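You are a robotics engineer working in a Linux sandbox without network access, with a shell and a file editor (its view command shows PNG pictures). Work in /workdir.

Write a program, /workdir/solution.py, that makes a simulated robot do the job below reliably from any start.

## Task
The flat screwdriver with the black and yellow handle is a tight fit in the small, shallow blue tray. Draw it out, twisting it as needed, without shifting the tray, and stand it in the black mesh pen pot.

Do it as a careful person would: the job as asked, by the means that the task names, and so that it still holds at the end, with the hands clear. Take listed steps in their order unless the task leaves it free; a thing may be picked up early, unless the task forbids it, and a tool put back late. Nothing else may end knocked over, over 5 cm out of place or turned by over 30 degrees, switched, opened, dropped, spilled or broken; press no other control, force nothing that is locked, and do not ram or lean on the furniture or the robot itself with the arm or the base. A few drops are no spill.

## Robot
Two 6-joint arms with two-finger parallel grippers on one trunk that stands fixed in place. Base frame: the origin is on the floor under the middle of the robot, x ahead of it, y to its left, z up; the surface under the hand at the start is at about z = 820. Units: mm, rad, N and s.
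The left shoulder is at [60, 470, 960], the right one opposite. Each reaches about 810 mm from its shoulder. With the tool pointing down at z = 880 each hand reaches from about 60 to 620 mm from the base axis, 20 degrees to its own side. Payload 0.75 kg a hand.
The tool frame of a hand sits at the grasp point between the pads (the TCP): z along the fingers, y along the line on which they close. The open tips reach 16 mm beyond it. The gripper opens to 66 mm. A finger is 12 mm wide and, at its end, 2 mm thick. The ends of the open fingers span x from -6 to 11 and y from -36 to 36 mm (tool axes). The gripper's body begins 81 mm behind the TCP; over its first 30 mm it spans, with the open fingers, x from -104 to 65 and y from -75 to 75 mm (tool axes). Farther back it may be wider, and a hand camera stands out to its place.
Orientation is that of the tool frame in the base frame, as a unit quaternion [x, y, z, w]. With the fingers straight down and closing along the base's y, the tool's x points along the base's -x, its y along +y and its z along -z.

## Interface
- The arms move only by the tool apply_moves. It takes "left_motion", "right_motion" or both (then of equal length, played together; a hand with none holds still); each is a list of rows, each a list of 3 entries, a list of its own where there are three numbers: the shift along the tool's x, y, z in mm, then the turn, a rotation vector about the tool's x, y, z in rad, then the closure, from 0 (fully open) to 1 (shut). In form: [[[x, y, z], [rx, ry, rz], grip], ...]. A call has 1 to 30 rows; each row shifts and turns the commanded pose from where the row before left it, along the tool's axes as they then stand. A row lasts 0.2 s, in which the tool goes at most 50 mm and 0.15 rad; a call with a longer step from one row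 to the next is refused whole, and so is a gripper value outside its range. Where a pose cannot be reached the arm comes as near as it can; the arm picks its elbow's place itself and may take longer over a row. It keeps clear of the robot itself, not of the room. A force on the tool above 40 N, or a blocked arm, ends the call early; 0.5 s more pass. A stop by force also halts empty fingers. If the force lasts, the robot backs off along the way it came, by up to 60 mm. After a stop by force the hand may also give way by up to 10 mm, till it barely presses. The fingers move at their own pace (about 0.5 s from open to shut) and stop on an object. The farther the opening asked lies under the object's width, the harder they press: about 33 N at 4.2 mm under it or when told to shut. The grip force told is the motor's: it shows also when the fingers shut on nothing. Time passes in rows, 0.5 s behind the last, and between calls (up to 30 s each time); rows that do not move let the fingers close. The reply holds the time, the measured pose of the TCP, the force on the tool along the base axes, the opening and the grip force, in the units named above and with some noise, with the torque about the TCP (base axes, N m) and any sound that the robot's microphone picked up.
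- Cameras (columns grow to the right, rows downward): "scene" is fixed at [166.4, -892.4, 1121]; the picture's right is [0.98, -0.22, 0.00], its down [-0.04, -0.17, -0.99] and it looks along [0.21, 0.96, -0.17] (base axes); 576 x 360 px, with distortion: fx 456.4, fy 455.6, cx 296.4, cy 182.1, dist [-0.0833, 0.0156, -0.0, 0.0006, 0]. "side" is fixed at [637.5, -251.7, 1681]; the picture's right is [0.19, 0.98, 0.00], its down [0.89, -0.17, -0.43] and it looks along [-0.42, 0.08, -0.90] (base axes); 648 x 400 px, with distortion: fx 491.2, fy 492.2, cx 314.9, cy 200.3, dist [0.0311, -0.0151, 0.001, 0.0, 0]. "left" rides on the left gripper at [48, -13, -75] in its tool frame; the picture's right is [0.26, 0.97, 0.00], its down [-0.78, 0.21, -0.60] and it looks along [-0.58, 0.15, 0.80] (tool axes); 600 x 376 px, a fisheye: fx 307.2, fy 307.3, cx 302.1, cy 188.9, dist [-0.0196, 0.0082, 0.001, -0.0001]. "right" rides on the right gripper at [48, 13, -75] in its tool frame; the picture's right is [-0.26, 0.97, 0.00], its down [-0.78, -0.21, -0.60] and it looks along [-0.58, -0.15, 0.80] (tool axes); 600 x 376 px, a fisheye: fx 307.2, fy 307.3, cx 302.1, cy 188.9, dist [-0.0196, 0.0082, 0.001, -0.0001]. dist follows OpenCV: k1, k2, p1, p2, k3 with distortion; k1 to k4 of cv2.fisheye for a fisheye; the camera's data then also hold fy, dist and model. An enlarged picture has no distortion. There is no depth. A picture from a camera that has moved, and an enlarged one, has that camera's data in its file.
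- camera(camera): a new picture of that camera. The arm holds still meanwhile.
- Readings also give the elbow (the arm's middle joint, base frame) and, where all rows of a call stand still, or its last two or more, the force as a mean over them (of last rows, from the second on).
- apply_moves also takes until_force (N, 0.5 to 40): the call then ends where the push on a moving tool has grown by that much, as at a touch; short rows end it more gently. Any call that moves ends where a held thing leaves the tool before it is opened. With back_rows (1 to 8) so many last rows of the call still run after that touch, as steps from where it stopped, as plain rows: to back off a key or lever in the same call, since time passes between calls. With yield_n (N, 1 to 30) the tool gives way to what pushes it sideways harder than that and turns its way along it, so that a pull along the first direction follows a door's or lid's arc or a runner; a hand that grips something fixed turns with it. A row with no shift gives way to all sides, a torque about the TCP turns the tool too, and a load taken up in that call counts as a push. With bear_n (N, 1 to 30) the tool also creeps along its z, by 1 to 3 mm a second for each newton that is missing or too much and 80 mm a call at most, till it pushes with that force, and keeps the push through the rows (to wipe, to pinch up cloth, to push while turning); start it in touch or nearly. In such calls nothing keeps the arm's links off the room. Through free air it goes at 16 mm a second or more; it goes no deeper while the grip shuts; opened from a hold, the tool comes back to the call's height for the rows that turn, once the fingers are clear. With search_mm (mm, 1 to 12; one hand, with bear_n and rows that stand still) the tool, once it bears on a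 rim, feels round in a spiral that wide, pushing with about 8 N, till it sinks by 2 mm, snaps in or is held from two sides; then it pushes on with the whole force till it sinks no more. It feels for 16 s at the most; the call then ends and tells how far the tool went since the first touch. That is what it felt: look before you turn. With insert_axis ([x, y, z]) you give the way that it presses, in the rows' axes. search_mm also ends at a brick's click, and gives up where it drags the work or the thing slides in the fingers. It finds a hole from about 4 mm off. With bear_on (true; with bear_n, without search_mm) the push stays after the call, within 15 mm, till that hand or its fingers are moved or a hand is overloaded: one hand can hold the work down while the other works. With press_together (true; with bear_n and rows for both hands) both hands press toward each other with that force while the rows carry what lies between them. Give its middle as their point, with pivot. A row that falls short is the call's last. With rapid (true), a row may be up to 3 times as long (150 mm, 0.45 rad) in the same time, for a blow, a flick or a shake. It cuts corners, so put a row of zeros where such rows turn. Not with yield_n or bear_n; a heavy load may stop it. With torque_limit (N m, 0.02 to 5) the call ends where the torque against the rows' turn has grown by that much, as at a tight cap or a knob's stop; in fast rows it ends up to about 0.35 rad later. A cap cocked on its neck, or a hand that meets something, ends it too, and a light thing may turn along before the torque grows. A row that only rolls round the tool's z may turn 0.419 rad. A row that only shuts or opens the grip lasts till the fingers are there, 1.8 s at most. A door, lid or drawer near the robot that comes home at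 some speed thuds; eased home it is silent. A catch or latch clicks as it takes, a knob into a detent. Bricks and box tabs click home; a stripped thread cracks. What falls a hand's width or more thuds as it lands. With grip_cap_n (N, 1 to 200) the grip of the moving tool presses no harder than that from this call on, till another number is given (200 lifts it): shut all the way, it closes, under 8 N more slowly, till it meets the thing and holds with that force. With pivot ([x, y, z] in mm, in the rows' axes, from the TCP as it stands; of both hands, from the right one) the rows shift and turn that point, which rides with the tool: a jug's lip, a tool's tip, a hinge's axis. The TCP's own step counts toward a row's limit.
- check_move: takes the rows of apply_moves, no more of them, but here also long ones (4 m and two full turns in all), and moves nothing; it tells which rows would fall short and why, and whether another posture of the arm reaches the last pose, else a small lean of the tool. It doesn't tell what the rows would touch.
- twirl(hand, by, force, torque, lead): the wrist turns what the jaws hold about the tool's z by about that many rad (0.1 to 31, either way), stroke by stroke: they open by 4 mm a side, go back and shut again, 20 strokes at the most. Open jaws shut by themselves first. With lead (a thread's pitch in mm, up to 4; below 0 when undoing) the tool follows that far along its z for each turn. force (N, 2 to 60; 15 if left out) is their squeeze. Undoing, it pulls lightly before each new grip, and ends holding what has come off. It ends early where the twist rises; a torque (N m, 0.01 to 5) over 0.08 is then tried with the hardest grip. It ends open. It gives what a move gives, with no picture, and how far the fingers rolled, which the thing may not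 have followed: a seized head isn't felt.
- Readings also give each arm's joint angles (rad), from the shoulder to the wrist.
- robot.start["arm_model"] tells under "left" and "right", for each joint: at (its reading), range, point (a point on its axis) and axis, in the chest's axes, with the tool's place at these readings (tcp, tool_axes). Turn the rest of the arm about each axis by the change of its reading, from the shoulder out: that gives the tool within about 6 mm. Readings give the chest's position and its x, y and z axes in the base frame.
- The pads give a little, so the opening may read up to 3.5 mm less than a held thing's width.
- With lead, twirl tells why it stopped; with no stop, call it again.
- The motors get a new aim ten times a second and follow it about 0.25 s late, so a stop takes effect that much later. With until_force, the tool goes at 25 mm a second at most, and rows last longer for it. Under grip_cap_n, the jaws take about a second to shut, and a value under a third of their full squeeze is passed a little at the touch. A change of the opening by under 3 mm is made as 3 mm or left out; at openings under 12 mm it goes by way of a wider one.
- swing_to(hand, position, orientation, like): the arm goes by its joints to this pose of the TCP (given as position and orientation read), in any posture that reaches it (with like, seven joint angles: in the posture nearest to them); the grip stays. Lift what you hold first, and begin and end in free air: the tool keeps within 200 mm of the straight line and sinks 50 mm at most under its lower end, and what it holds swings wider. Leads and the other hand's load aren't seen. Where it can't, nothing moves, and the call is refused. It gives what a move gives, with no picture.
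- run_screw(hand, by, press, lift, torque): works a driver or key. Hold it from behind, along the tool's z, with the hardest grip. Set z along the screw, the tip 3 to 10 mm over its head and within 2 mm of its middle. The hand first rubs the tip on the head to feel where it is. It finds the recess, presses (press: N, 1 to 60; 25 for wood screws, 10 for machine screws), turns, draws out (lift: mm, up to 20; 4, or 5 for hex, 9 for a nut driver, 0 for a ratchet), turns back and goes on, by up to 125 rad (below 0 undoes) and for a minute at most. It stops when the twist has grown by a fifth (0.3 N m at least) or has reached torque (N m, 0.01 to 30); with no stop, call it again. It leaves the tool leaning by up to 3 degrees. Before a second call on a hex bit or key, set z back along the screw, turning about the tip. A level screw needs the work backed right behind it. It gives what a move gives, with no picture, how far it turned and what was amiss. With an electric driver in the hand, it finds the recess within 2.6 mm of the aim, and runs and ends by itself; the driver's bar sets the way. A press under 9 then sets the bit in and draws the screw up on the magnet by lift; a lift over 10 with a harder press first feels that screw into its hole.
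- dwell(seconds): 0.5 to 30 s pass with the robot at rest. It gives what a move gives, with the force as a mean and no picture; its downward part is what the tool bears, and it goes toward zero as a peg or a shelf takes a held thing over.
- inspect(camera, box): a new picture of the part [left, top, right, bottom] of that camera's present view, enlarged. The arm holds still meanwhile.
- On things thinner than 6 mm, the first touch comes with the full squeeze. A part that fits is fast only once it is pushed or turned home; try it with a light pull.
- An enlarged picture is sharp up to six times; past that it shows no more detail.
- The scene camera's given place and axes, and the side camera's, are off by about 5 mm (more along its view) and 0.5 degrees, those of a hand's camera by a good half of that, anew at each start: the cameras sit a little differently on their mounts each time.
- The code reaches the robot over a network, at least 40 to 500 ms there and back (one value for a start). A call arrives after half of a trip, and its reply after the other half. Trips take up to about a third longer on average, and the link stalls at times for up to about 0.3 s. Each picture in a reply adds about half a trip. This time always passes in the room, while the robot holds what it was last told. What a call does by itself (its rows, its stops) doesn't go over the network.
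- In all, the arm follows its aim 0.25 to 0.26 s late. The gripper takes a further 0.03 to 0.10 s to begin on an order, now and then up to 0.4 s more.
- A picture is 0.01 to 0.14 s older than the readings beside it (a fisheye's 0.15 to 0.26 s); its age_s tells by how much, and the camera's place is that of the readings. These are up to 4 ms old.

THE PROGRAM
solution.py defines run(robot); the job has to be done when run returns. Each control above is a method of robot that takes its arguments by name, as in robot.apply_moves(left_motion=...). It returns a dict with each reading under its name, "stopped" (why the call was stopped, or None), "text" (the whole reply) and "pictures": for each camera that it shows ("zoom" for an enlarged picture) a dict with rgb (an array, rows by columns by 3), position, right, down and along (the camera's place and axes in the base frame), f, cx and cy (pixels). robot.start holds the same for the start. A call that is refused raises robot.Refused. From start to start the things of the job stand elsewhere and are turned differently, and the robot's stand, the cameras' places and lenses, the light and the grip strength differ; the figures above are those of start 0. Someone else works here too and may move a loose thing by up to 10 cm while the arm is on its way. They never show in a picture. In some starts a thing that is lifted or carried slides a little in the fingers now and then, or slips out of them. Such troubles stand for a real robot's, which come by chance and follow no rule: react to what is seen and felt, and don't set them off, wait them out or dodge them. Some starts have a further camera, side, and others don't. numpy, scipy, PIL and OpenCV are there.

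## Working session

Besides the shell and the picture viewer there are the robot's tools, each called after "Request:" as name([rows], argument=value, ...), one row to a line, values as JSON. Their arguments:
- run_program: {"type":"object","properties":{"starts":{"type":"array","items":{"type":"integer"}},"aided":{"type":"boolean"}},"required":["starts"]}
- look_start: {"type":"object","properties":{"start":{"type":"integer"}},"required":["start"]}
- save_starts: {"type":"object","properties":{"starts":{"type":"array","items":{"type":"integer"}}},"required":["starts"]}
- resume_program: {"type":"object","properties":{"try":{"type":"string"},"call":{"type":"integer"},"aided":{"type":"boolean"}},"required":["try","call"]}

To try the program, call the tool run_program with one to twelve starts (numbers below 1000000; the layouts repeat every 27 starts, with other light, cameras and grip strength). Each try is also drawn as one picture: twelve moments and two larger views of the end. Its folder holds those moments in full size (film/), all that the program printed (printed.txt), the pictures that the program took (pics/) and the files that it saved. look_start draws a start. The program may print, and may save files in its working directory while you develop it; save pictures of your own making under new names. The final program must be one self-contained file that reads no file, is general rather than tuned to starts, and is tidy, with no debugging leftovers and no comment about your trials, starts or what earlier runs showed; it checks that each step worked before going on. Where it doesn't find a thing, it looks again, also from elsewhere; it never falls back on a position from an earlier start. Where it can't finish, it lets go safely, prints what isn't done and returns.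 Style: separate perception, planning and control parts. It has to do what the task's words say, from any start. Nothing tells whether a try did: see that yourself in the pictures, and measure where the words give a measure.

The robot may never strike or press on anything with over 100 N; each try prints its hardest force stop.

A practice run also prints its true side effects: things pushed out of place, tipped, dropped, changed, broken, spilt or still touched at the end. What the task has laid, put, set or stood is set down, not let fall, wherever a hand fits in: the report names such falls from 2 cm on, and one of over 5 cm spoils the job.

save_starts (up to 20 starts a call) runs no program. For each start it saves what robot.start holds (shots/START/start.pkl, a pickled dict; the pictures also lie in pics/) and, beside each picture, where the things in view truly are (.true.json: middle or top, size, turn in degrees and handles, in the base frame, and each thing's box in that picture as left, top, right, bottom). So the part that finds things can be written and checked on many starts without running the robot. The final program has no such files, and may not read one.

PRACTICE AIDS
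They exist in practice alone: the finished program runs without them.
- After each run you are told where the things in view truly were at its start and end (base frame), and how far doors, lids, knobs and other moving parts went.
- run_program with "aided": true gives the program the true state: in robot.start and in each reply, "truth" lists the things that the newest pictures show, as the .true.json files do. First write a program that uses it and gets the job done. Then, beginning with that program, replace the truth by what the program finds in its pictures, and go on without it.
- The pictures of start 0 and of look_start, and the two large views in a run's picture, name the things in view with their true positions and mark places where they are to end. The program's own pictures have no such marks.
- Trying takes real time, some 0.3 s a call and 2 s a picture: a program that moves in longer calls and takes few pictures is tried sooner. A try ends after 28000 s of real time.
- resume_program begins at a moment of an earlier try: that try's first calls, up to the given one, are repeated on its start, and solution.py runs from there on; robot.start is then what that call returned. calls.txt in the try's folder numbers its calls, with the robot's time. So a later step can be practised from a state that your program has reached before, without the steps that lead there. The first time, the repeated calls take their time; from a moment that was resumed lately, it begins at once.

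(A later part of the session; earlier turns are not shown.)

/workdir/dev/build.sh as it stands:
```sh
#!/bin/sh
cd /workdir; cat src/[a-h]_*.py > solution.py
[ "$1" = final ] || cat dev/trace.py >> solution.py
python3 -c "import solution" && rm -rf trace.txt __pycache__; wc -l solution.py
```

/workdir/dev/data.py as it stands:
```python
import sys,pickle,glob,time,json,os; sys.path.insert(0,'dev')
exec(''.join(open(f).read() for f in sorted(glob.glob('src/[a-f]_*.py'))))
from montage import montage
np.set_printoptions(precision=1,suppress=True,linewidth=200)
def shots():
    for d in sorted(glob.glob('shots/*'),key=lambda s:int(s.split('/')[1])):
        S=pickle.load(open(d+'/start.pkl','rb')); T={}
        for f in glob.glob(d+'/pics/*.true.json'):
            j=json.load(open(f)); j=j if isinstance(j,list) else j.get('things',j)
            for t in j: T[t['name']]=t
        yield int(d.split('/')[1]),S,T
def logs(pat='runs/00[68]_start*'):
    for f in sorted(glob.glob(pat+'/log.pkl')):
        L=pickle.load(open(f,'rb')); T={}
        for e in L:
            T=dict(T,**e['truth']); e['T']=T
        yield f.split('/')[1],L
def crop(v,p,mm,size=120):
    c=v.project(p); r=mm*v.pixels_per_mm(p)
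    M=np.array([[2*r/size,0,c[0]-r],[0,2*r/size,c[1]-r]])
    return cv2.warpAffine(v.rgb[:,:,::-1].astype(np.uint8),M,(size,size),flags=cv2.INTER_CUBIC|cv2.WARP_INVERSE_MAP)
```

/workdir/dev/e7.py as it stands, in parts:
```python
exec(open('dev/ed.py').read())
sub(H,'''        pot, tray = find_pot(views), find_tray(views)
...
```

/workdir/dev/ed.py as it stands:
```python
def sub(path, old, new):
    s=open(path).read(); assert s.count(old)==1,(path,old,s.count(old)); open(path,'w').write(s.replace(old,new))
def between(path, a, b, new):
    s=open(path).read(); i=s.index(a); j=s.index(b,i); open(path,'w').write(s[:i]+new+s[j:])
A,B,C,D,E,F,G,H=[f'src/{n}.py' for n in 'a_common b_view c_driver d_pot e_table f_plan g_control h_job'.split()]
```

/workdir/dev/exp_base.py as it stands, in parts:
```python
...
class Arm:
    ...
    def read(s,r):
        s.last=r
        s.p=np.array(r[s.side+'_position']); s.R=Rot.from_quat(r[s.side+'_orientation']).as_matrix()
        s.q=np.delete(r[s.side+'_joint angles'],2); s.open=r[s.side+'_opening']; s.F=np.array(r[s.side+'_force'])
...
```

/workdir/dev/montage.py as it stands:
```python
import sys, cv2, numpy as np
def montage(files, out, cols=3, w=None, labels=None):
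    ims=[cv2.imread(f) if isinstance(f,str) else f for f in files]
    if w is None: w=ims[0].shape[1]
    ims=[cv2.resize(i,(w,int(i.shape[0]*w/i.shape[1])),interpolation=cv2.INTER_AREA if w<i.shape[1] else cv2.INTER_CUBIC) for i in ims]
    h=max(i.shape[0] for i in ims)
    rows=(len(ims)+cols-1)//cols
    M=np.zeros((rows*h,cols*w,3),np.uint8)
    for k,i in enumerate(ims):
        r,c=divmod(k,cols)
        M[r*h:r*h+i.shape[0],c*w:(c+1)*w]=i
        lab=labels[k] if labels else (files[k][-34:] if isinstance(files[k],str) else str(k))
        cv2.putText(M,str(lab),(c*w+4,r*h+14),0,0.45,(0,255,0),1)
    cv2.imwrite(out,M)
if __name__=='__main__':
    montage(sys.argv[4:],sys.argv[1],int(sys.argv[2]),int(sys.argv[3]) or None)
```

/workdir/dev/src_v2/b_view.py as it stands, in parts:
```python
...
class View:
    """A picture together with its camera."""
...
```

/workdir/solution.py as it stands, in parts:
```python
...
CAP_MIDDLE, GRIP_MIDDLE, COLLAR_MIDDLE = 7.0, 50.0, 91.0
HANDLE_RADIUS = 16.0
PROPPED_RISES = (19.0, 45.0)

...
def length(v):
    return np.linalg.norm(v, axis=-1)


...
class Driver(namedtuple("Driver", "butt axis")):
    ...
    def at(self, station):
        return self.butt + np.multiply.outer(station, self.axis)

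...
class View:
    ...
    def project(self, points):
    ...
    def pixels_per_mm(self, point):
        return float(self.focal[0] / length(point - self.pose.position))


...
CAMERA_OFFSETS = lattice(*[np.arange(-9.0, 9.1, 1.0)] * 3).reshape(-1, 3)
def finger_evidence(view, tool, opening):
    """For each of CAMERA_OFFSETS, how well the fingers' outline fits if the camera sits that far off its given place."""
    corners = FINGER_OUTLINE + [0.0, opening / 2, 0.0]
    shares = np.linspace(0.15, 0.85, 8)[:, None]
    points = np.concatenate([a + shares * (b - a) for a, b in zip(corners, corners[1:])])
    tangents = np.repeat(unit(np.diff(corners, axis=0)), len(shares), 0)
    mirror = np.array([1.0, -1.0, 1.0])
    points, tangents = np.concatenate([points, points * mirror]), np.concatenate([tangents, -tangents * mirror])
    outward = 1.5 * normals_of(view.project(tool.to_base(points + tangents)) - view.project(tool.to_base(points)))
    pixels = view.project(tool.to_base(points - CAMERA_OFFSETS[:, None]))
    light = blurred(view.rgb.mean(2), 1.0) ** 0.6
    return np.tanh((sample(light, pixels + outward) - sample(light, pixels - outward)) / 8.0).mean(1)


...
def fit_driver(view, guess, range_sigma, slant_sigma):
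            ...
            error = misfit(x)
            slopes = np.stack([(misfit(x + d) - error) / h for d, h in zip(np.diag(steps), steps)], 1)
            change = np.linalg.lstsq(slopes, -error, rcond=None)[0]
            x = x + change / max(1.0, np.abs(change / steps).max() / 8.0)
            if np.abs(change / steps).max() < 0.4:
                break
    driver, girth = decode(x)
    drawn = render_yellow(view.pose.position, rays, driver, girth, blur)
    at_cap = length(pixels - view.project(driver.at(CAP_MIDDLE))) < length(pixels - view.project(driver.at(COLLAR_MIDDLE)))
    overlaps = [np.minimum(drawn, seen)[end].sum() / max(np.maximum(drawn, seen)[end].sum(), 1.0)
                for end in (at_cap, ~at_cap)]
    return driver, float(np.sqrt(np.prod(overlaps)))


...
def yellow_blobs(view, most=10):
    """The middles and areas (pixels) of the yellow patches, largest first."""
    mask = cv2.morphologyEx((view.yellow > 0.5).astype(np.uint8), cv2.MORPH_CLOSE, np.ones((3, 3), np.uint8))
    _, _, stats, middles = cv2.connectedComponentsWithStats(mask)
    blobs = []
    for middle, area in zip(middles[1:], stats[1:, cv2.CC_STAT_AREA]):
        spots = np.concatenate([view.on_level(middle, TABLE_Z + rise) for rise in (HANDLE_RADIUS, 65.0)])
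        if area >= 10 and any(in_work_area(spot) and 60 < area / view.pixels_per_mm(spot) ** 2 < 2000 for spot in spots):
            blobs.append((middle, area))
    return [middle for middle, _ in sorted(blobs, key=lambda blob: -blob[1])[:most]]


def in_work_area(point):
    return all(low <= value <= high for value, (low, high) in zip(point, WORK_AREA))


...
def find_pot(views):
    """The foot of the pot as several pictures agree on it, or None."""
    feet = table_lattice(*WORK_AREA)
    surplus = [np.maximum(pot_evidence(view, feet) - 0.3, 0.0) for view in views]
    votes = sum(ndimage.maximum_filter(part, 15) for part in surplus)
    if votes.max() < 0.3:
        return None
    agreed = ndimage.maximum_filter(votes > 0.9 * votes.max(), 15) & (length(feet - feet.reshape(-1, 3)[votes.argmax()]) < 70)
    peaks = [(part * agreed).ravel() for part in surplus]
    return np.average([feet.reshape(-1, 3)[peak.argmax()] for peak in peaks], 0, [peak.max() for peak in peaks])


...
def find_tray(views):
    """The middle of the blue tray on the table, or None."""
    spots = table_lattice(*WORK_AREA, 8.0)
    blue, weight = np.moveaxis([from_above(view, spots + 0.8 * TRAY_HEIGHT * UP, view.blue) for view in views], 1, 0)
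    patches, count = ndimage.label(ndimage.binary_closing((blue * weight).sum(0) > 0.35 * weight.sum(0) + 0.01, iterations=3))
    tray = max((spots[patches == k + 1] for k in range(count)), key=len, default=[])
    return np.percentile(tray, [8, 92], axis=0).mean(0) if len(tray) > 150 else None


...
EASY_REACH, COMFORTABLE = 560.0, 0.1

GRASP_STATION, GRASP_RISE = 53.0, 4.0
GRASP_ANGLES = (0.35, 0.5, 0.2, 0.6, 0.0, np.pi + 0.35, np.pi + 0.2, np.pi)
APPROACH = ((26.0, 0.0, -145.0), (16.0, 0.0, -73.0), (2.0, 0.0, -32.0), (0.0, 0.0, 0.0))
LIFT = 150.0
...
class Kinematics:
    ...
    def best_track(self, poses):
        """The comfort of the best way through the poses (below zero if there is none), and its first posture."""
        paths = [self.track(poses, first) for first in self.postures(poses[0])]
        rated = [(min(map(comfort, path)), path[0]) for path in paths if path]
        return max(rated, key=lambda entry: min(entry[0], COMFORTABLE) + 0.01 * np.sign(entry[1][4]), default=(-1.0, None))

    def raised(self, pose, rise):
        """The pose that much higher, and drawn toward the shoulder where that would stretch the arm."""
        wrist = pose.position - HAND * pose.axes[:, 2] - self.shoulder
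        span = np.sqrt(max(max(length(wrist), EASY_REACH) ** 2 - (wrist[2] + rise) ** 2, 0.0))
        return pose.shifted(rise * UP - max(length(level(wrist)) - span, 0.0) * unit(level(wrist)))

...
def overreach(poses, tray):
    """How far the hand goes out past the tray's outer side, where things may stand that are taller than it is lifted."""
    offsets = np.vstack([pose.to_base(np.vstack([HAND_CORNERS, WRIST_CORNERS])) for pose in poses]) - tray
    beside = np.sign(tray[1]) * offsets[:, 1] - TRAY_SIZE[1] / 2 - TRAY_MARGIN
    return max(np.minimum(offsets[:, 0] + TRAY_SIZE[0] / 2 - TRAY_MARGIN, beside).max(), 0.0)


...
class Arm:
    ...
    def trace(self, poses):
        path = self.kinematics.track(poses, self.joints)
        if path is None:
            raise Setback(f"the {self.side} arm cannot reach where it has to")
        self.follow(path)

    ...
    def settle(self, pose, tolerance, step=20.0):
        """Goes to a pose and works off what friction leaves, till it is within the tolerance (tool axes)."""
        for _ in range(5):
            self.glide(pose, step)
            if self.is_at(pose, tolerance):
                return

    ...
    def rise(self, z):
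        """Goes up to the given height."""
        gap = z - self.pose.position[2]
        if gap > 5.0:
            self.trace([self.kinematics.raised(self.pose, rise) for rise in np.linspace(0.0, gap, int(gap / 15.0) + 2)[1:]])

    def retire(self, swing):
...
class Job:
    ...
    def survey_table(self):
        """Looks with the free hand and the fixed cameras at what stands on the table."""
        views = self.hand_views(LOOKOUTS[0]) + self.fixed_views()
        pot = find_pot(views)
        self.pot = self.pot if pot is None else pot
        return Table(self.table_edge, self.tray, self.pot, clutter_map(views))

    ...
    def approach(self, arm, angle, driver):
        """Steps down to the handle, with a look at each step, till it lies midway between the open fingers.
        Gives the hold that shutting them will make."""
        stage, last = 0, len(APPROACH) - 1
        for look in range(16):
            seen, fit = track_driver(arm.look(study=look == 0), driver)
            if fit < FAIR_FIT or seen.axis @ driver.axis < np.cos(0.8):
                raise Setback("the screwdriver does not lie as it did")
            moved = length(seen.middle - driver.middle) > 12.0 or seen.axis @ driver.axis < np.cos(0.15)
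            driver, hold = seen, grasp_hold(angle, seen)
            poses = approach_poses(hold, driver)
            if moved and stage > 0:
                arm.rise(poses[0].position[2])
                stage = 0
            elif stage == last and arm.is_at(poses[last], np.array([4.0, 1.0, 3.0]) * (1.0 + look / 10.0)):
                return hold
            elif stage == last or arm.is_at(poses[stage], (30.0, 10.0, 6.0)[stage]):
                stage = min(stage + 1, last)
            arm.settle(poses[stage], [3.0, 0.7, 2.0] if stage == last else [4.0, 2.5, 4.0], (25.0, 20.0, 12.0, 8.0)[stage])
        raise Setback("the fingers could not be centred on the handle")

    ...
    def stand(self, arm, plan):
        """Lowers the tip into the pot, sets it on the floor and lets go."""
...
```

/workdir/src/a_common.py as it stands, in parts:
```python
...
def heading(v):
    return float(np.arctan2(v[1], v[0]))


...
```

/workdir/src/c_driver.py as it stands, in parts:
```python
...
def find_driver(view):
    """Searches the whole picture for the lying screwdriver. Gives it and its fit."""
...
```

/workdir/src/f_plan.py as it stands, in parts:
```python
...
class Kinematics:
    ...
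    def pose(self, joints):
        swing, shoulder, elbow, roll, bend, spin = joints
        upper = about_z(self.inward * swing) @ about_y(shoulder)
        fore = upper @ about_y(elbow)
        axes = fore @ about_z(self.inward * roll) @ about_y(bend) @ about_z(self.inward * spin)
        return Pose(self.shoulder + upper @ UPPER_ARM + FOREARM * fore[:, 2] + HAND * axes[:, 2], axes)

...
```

```bash
cd /workdir && cat > dev/e8.py <<'EOF'
exec(open('dev/ed.py').read())
sub(B,'"""For each of CAMERA_OFFSETS, how well the fingers\' outline fits if the camera sits that far off its given place."""',
      '"""For each of CAMERA_OFFSETS, how well the fingers\' outline fits with the camera that far off its given place."""')
sub(C,'''    at_cap = length(pixels - view.project(driver.at(CAP_MIDDLE))) < length(pixels - view.project(driver.at(COLLAR_MIDDLE)))
''','''    cap, collar = view.project(driver.at(np.array([CAP_MIDDLE, COLLAR_MIDDLE])))
    at_cap = length(pixels - cap) < length(pixels - collar)
''')
sub(C,'''        if area >= 10 and any(in_work_area(spot) and 60 < area / view.pixels_per_mm(spot) ** 2 < 2000 for spot in spots):
''','''        sizes = [area / view.pixels_per_mm(spot) ** 2 for spot in spots if in_work_area(spot)]
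        if area >= 10 and any(60 < size < 2000 for size in sizes):
''')
sub(D,'''    agreed = ndimage.maximum_filter(votes > 0.9 * votes.max(), 15) & (length(feet - feet.reshape(-1, 3)[votes.argmax()]) < 70)
''','''    near_best = length(feet - feet.reshape(-1, 3)[votes.argmax()]) < 70.0
    agreed = ndimage.maximum_filter(votes > 0.9 * votes.max(), 15) & near_best
''')
sub(E,'''    patches, count = ndimage.label(ndimage.binary_closing((blue * weight).sum(0) > 0.35 * weight.sum(0) + 0.01, iterations=3))
''','''    looks_blue = (blue * weight).sum(0) > 0.35 * weight.sum(0) + 0.01
    patches, count = ndimage.label(ndimage.binary_closing(looks_blue, iterations=3))
''')
sub(F,'''        return max(rated, key=lambda entry: min(entry[0], COMFORTABLE) + 0.01 * np.sign(entry[1][4]), default=(-1.0, None))
''','''        return max(rated, key=lambda entry: min(entry[0], COMFORTABLE) + 0.01 * np.sign(entry[1][4]),
                   default=(-1.0, None))
''')
sub(F,'''"""How far the hand goes out past the tray's outer side, where things may stand that are taller than it is lifted."""''',
      '''"""How far the hand goes out past the tray's outer side, where tall things may stand."""''')
sub(G,'''            self.trace([self.kinematics.raised(self.pose, rise) for rise in np.linspace(0.0, gap, int(gap / 15.0) + 2)[1:]])
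''','''            rises = np.linspace(0.0, gap, int(gap / 15.0) + 2)[1:]
            self.trace([self.kinematics.raised(self.pose, rise) for rise in rises])
''')
sub(H,'''            arm.settle(poses[stage], [3.0, 0.7, 2.0] if stage == last else [4.0, 2.5, 4.0], (25.0, 20.0, 12.0, 8.0)[stage])
''','''            tolerance = [3.0, 0.7, 2.0] if stage == last else [4.0, 2.5, 4.0]
            arm.settle(poses[stage], tolerance, (25.0, 20.0, 12.0, 8.0)[stage])
''')
sub(F,'''GRASP_STATION, GRASP_RISE = 53.0, 4.0
GRASP_ANGLES''','''GRASP_STATION, GRASP_RISE = 53.0, 4.0
# In order of preference; those past pi take the handle from the blade's side.
GRASP_ANGLES''')
sub(F,'APPROACH = ((26.0','# The steps toward a grasp (tool axes), from each of which the hand camera shows the whole handle.\nAPPROACH = ((26.0')
sub(A,'PROPPED_RISES =','# The heights of cap and collar over the table when the blade rests on something.\nPROPPED_RISES =')
sub(H,'''        """Looks with the free hand and the fixed cameras at what stands on the table."""''','''        """Looks with the free hand and the fixed cameras for the pot and for what else stands on the table."""''')
EOF
python3 dev/e8.py && dev/build.sh final && awk 'length>120' solution.py && python3 dev/t11.py drop | cut -c1-60 | head -8 && md5sum solution.py && sed -n '/^class Job/,$p' solution.py | sed -n '1,150p'
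```

```text
1268 solution.py
018_start5 126_left fit 0.59 dyaw    2 slant  -3 dpos [  0.7
018_start5 120_right fit 0.48 dyaw   15 slant   0 dpos [-25.
018_start5 128_side fit 0.85 dyaw    3 slant -10 dpos [-2.3 
018_start5 127_scene fit 0.64 dyaw    1 slant  -2 dpos [-7.9
018_start5 139_right fit 0.47 dyaw   15 slant   0 dpos [-22.
018_start5 145_left fit 0.57 dyaw    2 slant  -3 dpos [  0.6
018_start10 055_right fit 0.69 dyaw    3 slant  20 dpos [ 1.
018_start10 060_scene fit 0.84 dyaw    3 slant  10 dpos [27.
8ca4ed08764d307497ef9efab155b32f  solution.py
class Job:
    """The steps of the job. Each checks its outcome and raises Setback where it is not as it should be."""

    def __init__(self, robot):
        self.robot = robot
        self.arms = [Arm(robot, "right"), Arm(robot, "left")]
        self.fixed_cameras = [name for name in ("scene", "side") if name in robot.start["pictures"]]
        self.pot = self.tray = self.table_edge = self.way_back = None
        self.tried_facings = []
        self.left_at_pot = False

    @property
    def holder(self):
        return next((arm for arm in self.arms if arm.held), None)

    def other(self, arm):
        return self.arms[1 - self.arms.index(arm)]

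    def next_step(self):
        """Does the step that is due. Tells whether the job is done."""
        if self.holder:
            self.deliver(self.holder)
        elif self.left_at_pot and self.confirm():
            return True
        else:
            self.pick(self.arms, self.survey())
        return False

    def deliver(self, arm):
        """Stands the screwdriver in the pot, or lays it down for the other hand or for a better grasp."""
        other = self.other(arm)
        plan = plan_standing(arm.kinematics, arm.held, self.pot, self.tried_facings)
        possible = sees_tip(arm.held) and plan.comfort > -0.1 and len(self.tried_facings) < 2
        afresh = {taker: min(plan_standing(taker.kinematics, nominal_hold(GRASP_ANGLES[0]), self.pot).comfort,
                             COMFORTABLE / 2) for taker in (arm, other)}
        if not possible or plan.comfort < afresh[other]:
            table = self.survey_table()
            for taker in [other] if possible else sorted(afresh, key=afresh.get, reverse=True):
                rest = plan_rest(arm.kinematics, arm.held, taker.kinematics, table)
                if rest:
                    self.lay_down(arm, rest)
                    return self.pick([taker], rest.choice)
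        if not possible:
            self.tried_facings = []
            arm.retire(LOOKOUTS[1])
            raise Setback("there is no free place to lay the screwdriver down")
        return self.stand(arm, plan)

    def fixed_views(self):
        return [View(self.robot.camera(camera=name)["pictures"][name]) for name in self.fixed_cameras]

    def hand_views(self, swing):
        """Pictures of the table from the hands that are free."""
        views = []
        for arm in self.arms:
            if not arm.held:
                arm.retire(swing)
                views.append(arm.look(study=len(arm.finger_evidence) < 2))
        return views

    def survey(self):
        """Finds the screwdriver, which it gives, the pot and the tray, from further places while one is missing."""
        views, driver, pot = [], None, None
        for swing in LOOKOUTS:
            overhead = self.hand_views(swing)
            views = overhead + (views or self.fixed_views())
            if driver is None:
                found, fit = best_fit(map(find_driver, views if swing == LOOKOUTS[-1] else overhead))
                driver = found if fit > GOOD_FIT else self.follow_hint(views)
            pot = find_pot(views) if pot is None else pot
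            if driver is not None and pot is not None:
                tray = find_tray(views)
                self.pot, self.tray = pot, at_height(driver.middle, TABLE_Z) if tray is None else tray
                self.table_edge = find_table_edge(views, self.tray)
                return driver
        raise Setback("the screwdriver was not found" if driver is None else "the pen pot was not found")

    def follow_hint(self, views):
        """Turns a hand camera to where any picture hints at the screwdriver, and finds it from there."""
        hint, fit = best_fit(map(find_driver, views))
        if fit < 0.3:
            return None
        for arm in sorted(self.arms, key=lambda arm: length(hint.middle - arm.kinematics.shoulder)):
            swing = arm.kinematics.inward * heading(hint.middle - arm.kinematics.shoulder)
            arm.retire(np.clip(swing, PARKED, max(LOOKOUTS)))
            driver, fit = find_driver(arm.look())
            if fit > FAIR_FIT:
                return driver
        return None

    def survey_table(self):
        """Looks with the free hand and the fixed cameras for the pot and for what else stands on the table."""
        views = self.hand_views(LOOKOUTS[0]) + self.fixed_views()
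        pot = find_pot(views)
        self.pot = self.pot if pot is None else pot
        return Table(self.table_edge, self.tray, self.pot, clutter_map(views))

    def pick(self, arms, driver):
        """Grasps the lying screwdriver by its handle, with the best suited of the given arms, and lifts it."""
        self.tried_facings, self.left_at_pot = [], False
        arm, plan = plan_pick(arms, driver, self.pot, self.tray)
        if arm is None:
            raise Setback("the screwdriver lies out of reach")
        self.other(arm).retire(PARKED)
        arm.set_opening(APPROACH_OPENING)
        arm.travel(plan.posture)
        hold = self.approach(arm, plan.choice, driver)
        self.way_back = plan._replace(choice=hold.carried_by(arm.pose))
        arm.set_opening(0.0)
        arm.held = hold
        try:
            before = arm.look_at_load()
        except Setback:
            self.let_go(arm)
            raise
        self.draw_out(arm, before)

    def approach(self, arm, angle, driver):
        """Steps down to the handle, with a look at each step, till it lies midway between the open fingers.
        Gives the hold that shutting them will make."""
        stage, last = 0, len(APPROACH) - 1
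        for look in range(16):
            seen, fit = track_driver(arm.look(study=look == 0), driver)
            if fit < FAIR_FIT or seen.axis @ driver.axis < np.cos(0.8):
                raise Setback("the screwdriver does not lie as it did")
            moved = length(seen.middle - driver.middle) > 12.0 or seen.axis @ driver.axis < np.cos(0.15)
            driver, hold = seen, grasp_hold(angle, seen)
            poses = approach_poses(hold, driver)
            if moved and stage > 0:
                arm.rise(poses[0].position[2])
                stage = 0
            elif stage == last and arm.is_at(poses[last], np.array([4.0, 1.0, 3.0]) * (1.0 + look / 10.0)):
                return hold
            elif stage == last or arm.is_at(poses[stage], (30.0, 10.0, 6.0)[stage]):
                stage = min(stage + 1, last)
            tolerance = [3.0, 0.7, 2.0] if stage == last else [4.0, 2.5, 4.0]
            arm.settle(poses[stage], tolerance, (25.0, 20.0, 12.0, 8.0)[stage])
        raise Setback("the fingers could not be centred on the handle")

    def draw_out(self, arm, before):
        """Lifts the screwdriver slowly, and with a twist about its axis if the tray comes along."""
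        grasp = arm.pose
        driver = arm.held.carried_by(grasp)
        for twist in (0.0, 0.2, -0.2):
            if twist:
                arm.glide(grasp, 4.0)
                arm.glide(Pose(grasp.position + 4.0 * UP, turn(twist * driver.axis) @ grasp.axes), 2.0)
            arm.settle(Pose(grasp.position + 30.0 * UP, arm.pose.axes), 8.0, 5.0)
            if not tray_came_along(before, arm.look_at_load()):
                arm.rise(grasp.position[2] + LIFT)
```

Request:
run_program(starts=[30,35,45,57,62,72,122,123,128,135,137,147])

```text
start 30: the program ran to its end; ended at 203 s after 124 calls; force stops 0; side effects: none; picture: runs/021_start30/film.png
truly, at the start (base frame, mm): flat screwdriver middle [493.0, -167.0, 880.0], turned 35.0 degrees; desk pen pot top [512.0, 119.0, 824.0], turned 123.0 degrees; parts tray middle [500.0, -170.0, 845.0], turned 0.0 degrees; pen pot middle [512.0, 119.0, 869.0], turned 123.0 degrees; film roll middle [590.0, -430.0, 990.0], turned 0.0 degrees; tape roll middle [610.0, -30.0, 844.0], turned 0.0 degrees
truly, at the end (base frame, mm): flat screwdriver middle [541.0, 117.0, 922.0], turned 168.0 degrees; desk pen pot top [511.0, 119.0, 824.0], turned 123.0 degrees; parts tray middle [500.0, -170.0, 845.0], turned 0.0 degrees; film roll middle [590.0, -430.0, 990.0], turned 0.0 degrees
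Done: the screwdriver stands in the pen pot.

start 35: the program ran to its end; ended at 164 s after 121 calls; force stops 0; side effects: none; picture: runs/021_start35/film.png
truly, at the start (base frame, mm): flat screwdriver middle [543.0, -117.0, 880.0], turned 35.0 degrees; desk pen pot top [475.0, 240.0, 824.0], turned -129.0 degrees; parts tray middle [550.0, -120.0, 845.0], turned 0.0 degrees; pen pot middle [475.0, 240.0, 869.0], turned -129.0 degrees; soap box middle [600.0, -760.0, 850.0], turned 5.0 degrees; tea box middle [630.0, -900.0, 855.0], turned -20.0 degrees; tape roll middle [660.0, 20.0, 844.0], turned 0.0 degrees; film roll middle [639.0, -386.0, 990.0], turned 5.0 degrees
truly, at the end (base frame, mm): flat screwdriver middle [504.0, 237.0, 922.0], turned 173.0 degrees; desk pen pot top [473.0, 240.0, 824.0], turned -129.0 degrees; parts tray middle [550.0, -120.0, 845.0], turned 0.0 degrees; pen pot middle [473.0, 240.0, 869.0], turned -129.0 degrees; film roll middle [639.0, -386.0, 990.0], turned 5.0 degrees
Done: the screwdriver stands in the pen pot.

start 45: the program ran to its end; ended at 201 s after 133 calls; force stops 0; side effects: none; picture: runs/021_start45/film.png
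truly, at the start (base frame, mm): flat screwdriver middle [493.0, -67.0, 880.0], turned 35.0 degrees; desk pen pot top [607.0, 215.0, 824.0], turned 15.0 degrees; parts tray middle [500.0, -70.0, 845.0], turned 0.0 degrees; soap box middle [550.0, -710.0, 850.0], turned 5.0 degrees; pen pot middle [607.0, 215.0, 869.0], turned 15.0 degrees; tape roll middle [610.0, 70.0, 844.0], turned 0.0 degrees; tea box middle [580.0, -850.0, 855.0], turned -20.0 degrees; film roll middle [590.0, -330.0, 990.0], turned 0.0 degrees; tea box middle [770.0, 250.0, 855.0], turned 70.0 degrees
truly, at the end (base frame, mm): flat screwdriver middle [634.0, 224.0, 921.0], turned 178.0 degrees; desk pen pot top [604.0, 215.0, 824.0], turned 15.0 degrees; parts tray middle [501.0, -72.0, 845.0], turned 1.0 degrees; film roll middle [590.0, -330.0, 990.0], turned 0.0 degrees
Done: the screwdriver stands in the pen pot.

start 57: the simulator could not run this start; take another

start 62: the simulator could not run this start; take another

start 72: the program ran to its end; ended at 248 s after 173 calls; force stops 0; side effects: none; picture: runs/021_start72/film.png
truly, at the start (base frame, mm): flat screwdriver middle [493.0, -67.0, 880.0], turned 35.0 degrees; desk pen pot top [607.0, 215.0, 824.0], turned 15.0 degrees; parts tray middle [500.0, -70.0, 845.0], turned 0.0 degrees; pen pot middle [607.0, 215.0, 869.0], turned 15.0 degrees; tape roll middle [610.0, 70.0, 844.0], turned 0.0 degrees; film roll middle [590.0, -330.0, 990.0], turned 0.0 degrees
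truly, at the end (base frame, mm): flat screwdriver middle [638.0, 226.0, 918.0], turned -169.0 degrees; desk pen pot top [605.0, 213.0, 824.0], turned 15.0 degrees; parts tray middle [500.0, -70.0, 845.0], turned 0.0 degrees; film roll middle [590.0, -330.0, 990.0], turned 0.0 degrees
Setback: the left arm was stopped: stopped in row 7 (left hand): the held thing left the tool; the commanded pose is now the measured one.
Done: the screwdriver stands in the pen pot.

start 122: the program ran to its end; ended at 201 s after 124 calls; force stops 0; side effects: none; picture: runs/021_start122/film.png
truly, at the start (base frame, mm): flat screwdriver middle [443.0, -167.0, 880.0], turned 35.0 degrees; desk pen pot top [526.0, 134.0, 824.0], turned 120.0 degrees; parts tray middle [450.0, -170.0, 845.0], turned 0.0 degrees; tape roll middle [560.0, -30.0, 844.0], turned 0.0 degrees; film roll middle [540.0, -430.0, 990.0], turned 0.0 degrees; pen pot middle [526.0, 134.0, 869.0], turned 120.0 degrees
truly, at the end (base frame, mm): flat screwdriver middle [555.0, 135.0, 922.0], turned 172.0 degrees; desk pen pot top [524.0, 134.0, 824.0], turned 120.0 degrees; parts tray middle [449.0, -169.0, 845.0], turned 0.0 degrees; film roll middle [540.0, -430.0, 990.0], turned 0.0 degrees
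Done: the screwdriver stands in the pen pot.

start 123: the program ran to its end; ended at 89 s after 69 calls; force stops 0; side effects: none; picture: runs/021_start123/film.png
truly, at the start (base frame, mm): flat screwdriver middle [493.0, -167.0, 880.0], turned 35.0 degrees; desk pen pot top [425.0, -11.0, 824.0], turned -39.0 degrees; parts tray middle [500.0, -170.0, 845.0], turned 0.0 degrees; pen pot middle [425.0, -11.0, 869.0], turned -39.0 degrees; tape roll middle [610.0, -30.0, 844.0], turned 0.0 degrees; film roll middle [590.0, -430.0, 990.0], turned 0.0 degrees
truly, at the end (base frame, mm): flat screwdriver middle [453.0, -3.0, 922.0], turned -176.0 degrees; parts tray middle [500.0, -169.0, 845.0], turned 0.0 degrees; film roll middle [590.0, -430.0, 990.0], turned 0.0 degrees
Done: the screwdriver stands in the pen pot.

start 128: the simulator could not run this start; take another

start 135: the program ran to its end; ended at 123 s after 79 calls; force stops 0; side effects: none; picture: runs/021_start135/film.png
truly, at the start (base frame, mm): flat screwdriver middle [443.0, -217.0, 880.0], turned 35.0 degrees; desk pen pot top [380.0, -60.0, 824.0], turned 89.0 degrees; parts tray middle [450.0, -220.0, 845.0], turned 0.0 degrees; pen pot middle [380.0, -60.0, 869.0], turned 89.0 degrees; film roll middle [540.0, -480.0, 990.0], turned 0.0 degrees; tape roll middle [560.0, -80.0, 844.0], turned 0.0 degrees; tea box middle [720.0, 100.0, 855.0], turned 70.0 degrees; soap box middle [650.0, 300.0, 850.0], turned 80.0 degrees
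truly, at the end (base frame, mm): flat screwdriver middle [407.0, -59.0, 922.0], turned 170.0 degrees; desk pen pot top [376.0, -59.0, 824.0], turned 90.0 degrees; parts tray middle [450.0, -220.0, 845.0], turned 0.0 degrees; film roll middle [540.0, -480.0, 990.0], turned 0.0 degrees; pen pot middle [376.0, -59.0, 869.0], turned 90.0 degrees
Done: the screwdriver stands in the pen pot.

start 137: the program ran to its end; ended at 173 s after 121 calls; force stops 0; side effects: none; picture: runs/021_start137/film.png
truly, at the start (base frame, mm): flat screwdriver middle [543.0, -117.0, 880.0], turned 35.0 degrees; desk pen pot top [562.0, 270.0, 824.0], turned -54.0 degrees; parts tray middle [550.0, -120.0, 845.0], turned 0.0 degrees; pen pot middle [562.0, 270.0, 869.0], turned -54.0 degrees; tape roll middle [660.0, 20.0, 844.0], turned 0.0 degrees; film roll middle [640.0, -380.0, 990.0], turned 0.0 degrees
truly, at the end (base frame, mm): flat screwdriver middle [589.0, 275.0, 921.0], turned -161.0 degrees; desk pen pot top [559.0, 269.0, 824.0], turned -54.0 degrees; parts tray middle [549.0, -120.0, 845.0], turned 0.0 degrees; film roll middle [640.0, -380.0, 990.0], turned 0.0 degrees
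Done: the screwdriver stands in the pen pot.

start 147: the program ran to its end; ended at 309 s after 247 calls; force stops 0; side effects: kept flat screwdriver is still touched; picture: runs/021_start147/film.png
truly, at the start (base frame, mm): flat screwdriver middle [443.0, -217.0, 880.0], turned 35.0 degrees; desk pen pot top [503.0, 185.0, 824.0], turned -32.0 degrees; parts tray middle [450.0, -220.0, 845.0], turned 0.0 degrees; pen pot middle [503.0, 185.0, 869.0], turned -32.0 degrees; tape roll middle [560.0, -80.0, 844.0], turned 0.0 degrees; film roll middle [540.0, -480.0, 990.0], turned 0.0 degrees; soap box middle [650.0, 300.0, 850.0], turned 80.0 degrees; tea box middle [720.0, 100.0, 855.0], turned 70.0 degrees
truly, at the end (base frame, mm): flat screwdriver middle [256.0, 93.0, 838.0], turned -6.0 degrees; desk pen pot top [503.0, 185.0, 824.0], turned -32.0 degrees; parts tray middle [450.0, -220.0, 845.0], turned 0.0 degrees; film roll middle [540.0, -480.0, 990.0], turned 0.0 degrees; earbud box middle [600.0, 550.0, 875.0], turned 100.0 degrees; pen pot middle [503.0, 185.0, 869.0], turned -32.0 degrees
Setback: the left arm was stopped: stopped in row 10 (left hand): the held thing left the tool; the commanded pose is now the measured one.
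Setback: the screwdriver was not found.
Setback: the screwdriver was not found.
Setback: the screwdriver was not found.
Setback: the screwdriver was not found.
Not done: the screwdriver does not stand in the pen pot.
```

View /workdir/runs/021_start147/film.png

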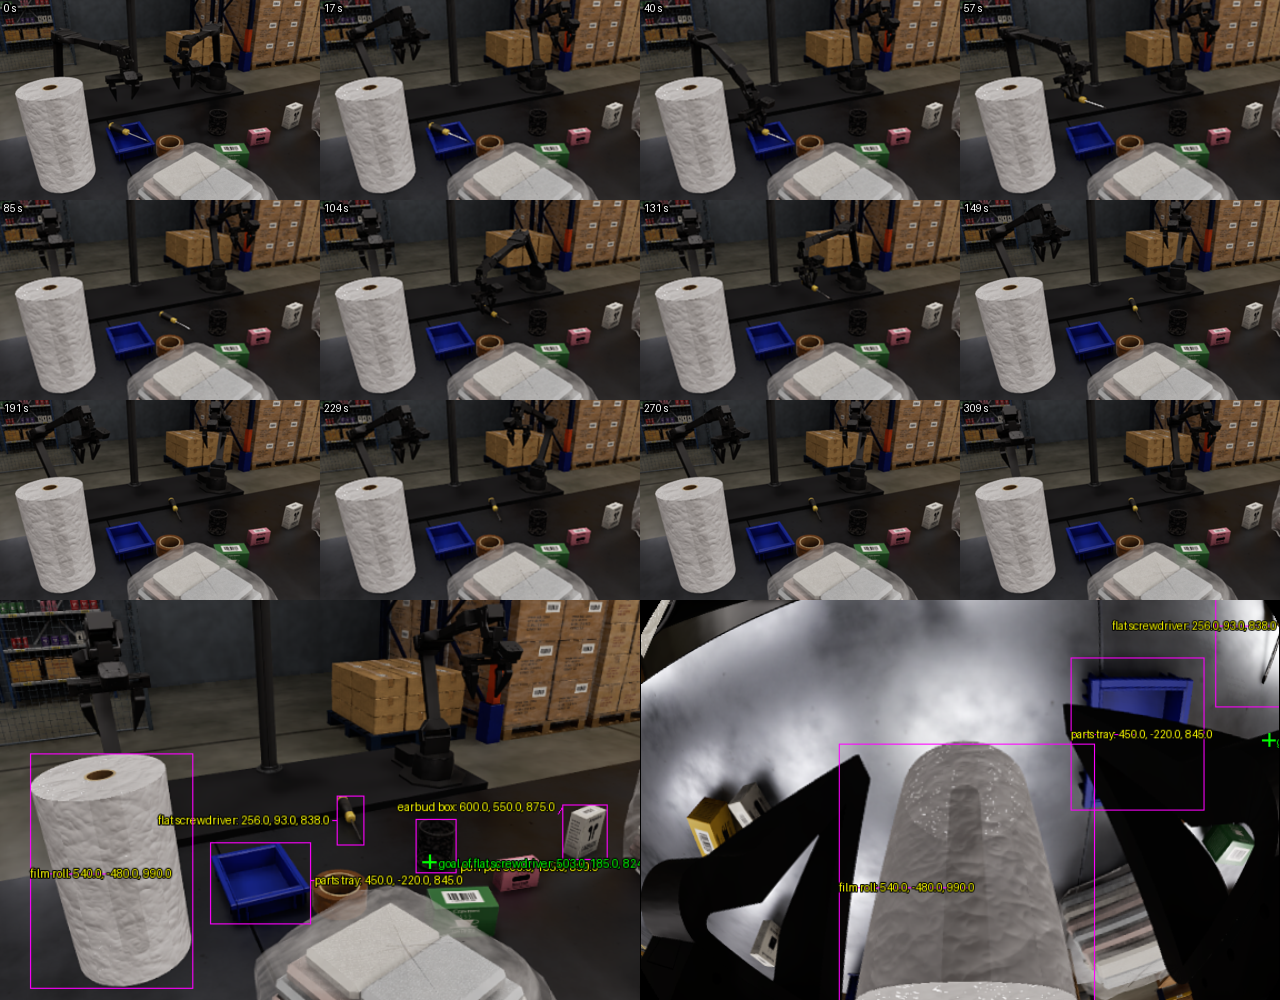

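```bash
cd /workdir; ls runs/021_start147/pics/*.png | xargs -n1 basename | tr '\n' ' ' | cut -c1-900; echo; sed -n '50,110p' runs/021_start147/calls.txt | cut -c1-140
```

```text
000_left.png 000_right.png 000_scene.png 000_side.png 003_right.png 008_left.png 009_scene.png 010_side.png 017_right.png 020_right.png 024_right.png 032_right.png 035_right.png 039_right.png 042_right.png 046_right.png 049_left.png 050_scene.png 051_side.png 056_right.png 060_right.png 080_left.png 084_left.png 088_left.png 091_left.png 095_left.png 100_left.png 103_left.png 107_left.png 110_left.png 113_left.png 117_left.png 120_left.png 124_left.png 130_right.png 136_left.png 137_scene.png 138_side.png 141_left.png 144_right.png 148_right.png 151_left.png 155_left.png 158_right.png 160_right.png 162_left.png 165_left.png 167_right.png 170_right.png 173_left.png 174_scene.png 175_side.png 178_left.png 181_right.png 185_right.png 188_left.png 191_left.png 195_right.png 197_right.png 199_left.png 201_left.png 203_right.png 207_right.png 210_left.png 211_scene.png 212_side.png 215_left.pn

50 64.4 s dwell
51 64.5 s camera
52 65.8 s apply_moves
53 66.8 s apply_moves
54 67.8 s apply_moves
55 68.8 s apply_moves
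56 69.8 s apply_moves
57 70.7 s apply_moves
58 71.7 s apply_moves
59 73.2 s apply_moves
60 76.4 s apply_moves
61 79.8 s apply_moves
62 81.3 s apply_moves
63 85.1 s apply_moves
64 86.9 s apply_moves
65 92.3 s apply_moves
66 93.4 s dwell
67 93.5 s camera
68 95.1 s apply_moves
69 96.1 s apply_moves
70 97.1 s dwell
71 97.2 s camera
72 98.3 s apply_moves
73 99.3 s dwell
74 99.4 s camera
75 101.1 s apply_moves
76 102.1 s dwell
77 102.2 s camera
78 104.1 s apply_moves
79 105.1 s dwell
80 105.2 s camera
81 108.7 s apply_moves
82 110.3 s apply_moves
83 111.3 s dwell
84 111.4 s camera
85 112.7 s apply_moves
86 113.7 s dwell
87 113.8 s camera
88 115.5 s apply_moves
89 116.6 s dwell
90 116.6 s camera
91 118.6 s apply_moves
92 119.6 s dwell
93 119.7 s camera
94 121.6 s apply_moves
95 122.7 s dwell
96 122.7 s camera
97 124.4 s apply_moves
98 125.5 s dwell
99 125.5 s camera
100 127.6 s apply_moves
101 128.7 s dwell
102 128.7 s camera
103 131.4 s apply_moves
104 132.5 s dwell
105 132.6 s camera
106 135.8 s apply_moves
107 137.2 s apply_moves
108 139.7 s apply_moves
109 140.8 s dwell
110 140.8 s camera
```

```bash
cd /workdir && p=runs/021_start147/pics; python3 dev/montage.py dev/m1.png 3 430 $p/060_right.png $p/080_left.png $p/084_left.png $p/100_left.png $p/120_left.png $p/124_left.png $p/130_right.png $p/136_left.png $p/138_side.png $p/141_left.png $p/162_left.png $p/160_right.png; cat > dev/t12.py <<'EOF'
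exec(open('dev/data.py').read())
def load(p):
    j=json.load(open(p+'.json')); j['rgb']=cv2.imread(p+'.png')[:,:,::-1]; return View(j)
WORK_AREA=((40.,780.),(-480.,520.))
for n in '080_left 084_left 088_left 091_left 095_left 130_right 136_left 137_scene 138_side 141_left 144_right 148_right 151_left 155_left 158_right 160_right 162_left 165_left 167_right'.split():
    v=load('runs/021_start147/pics/'+n); d,f=find_driver(v)
    print(n,v.pose.position,None if d is None else (d.butt,d.at(107),np.degrees([heading(d.axis),np.arcsin(d.axis[2])])),round(f,2))
EOF
python3 dev/t12.py
```

```text
080_left [ 160.5  -53.  1017.7] (array([257.2,  11.7, 846.3]), array([353.2,  57.1, 833. ]), array([25.3, -7.2])) 0.88
084_left [ 200.3  -27.3 1042.9] (array([257.1,  11. , 847.6]), array([353.5,  55.3, 833.4]), array([24.7, -7.6])) 0.88
088_left [ 205.1  -25.  1053.5] (array([256.7,  11. , 847.7]), array([353.1,  55.3, 833.6]), array([24.7, -7.5])) 0.88
091_left [227.1 -14.  984.3] (array([260.8,   8.7, 846.9]), array([356.9,  53.4, 832.5]), array([25. , -7.7])) 0.88
095_left [250.2  -7.6 938.2] (array([204. ,  49.1, 841.6]), array([307.1,  76.4, 832.8]), array([14.9, -4.7])) 0.65
130_right [ 183.6 -338.4 1239.4] (array([615. , -71.1, 812.5]), array([520. , -60.8, 860.7]), array([173.8,  26.8])) 0.02
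136_left [ 194.3  340.4 1233.8] (array([133.4, 110.1, 861. ]), array([234.9,  90.8, 833.2]), array([-10.7, -15.1])) 0.78
137_scene [1352.8 -425.5 1441.2] (array([253.9,  97.6, 842.9]), array([150.1, 113.2, 863.7]), array([171.5,  11.2])) 0.5
138_side [ 587.1  187.2 1726.9] (array([150.1, 107.1, 845. ]), array([254.8,  90.2, 831.4]), array([-9.2, -7.3])) 0.69
141_left [ 126.7  303.9 1235.2] (array([136.1, 122.5, 854.9]), array([238.9, 104.8, 831.1]), array([ -9.8, -12.9])) 0.83
144_right [ 130.6 -296.1 1231. ] None 0.0
148_right [ 228.  -407.9 1237.4] None 0.0
151_left [ 237.3  405.8 1235.1] None 0.0
155_left [ 126.4  305.1 1234.3] (array([135.6, 122.3, 855.4]), array([238.6, 105.4, 831.9]), array([ -9.3, -12.7])) 0.83
158_right [ 130.5 -296.7 1233.5] None 0.0
160_right [ 130.5 -296.7 1233.5] None 0.0
162_left [ 126.2  305.4 1234.2] (array([135.7, 122.4, 855.8]), array([238.6, 105.5, 832.1]), array([ -9.3, -12.8])) 0.83
165_left [ 126.1  305.5 1234.2] (array([135.6, 122.5, 856.1]), array([238.5, 105.5, 832.2]), array([ -9.4, -12.9])) 0.83
167_right [ 130.5 -296.8 1233.4] None 0.0
```

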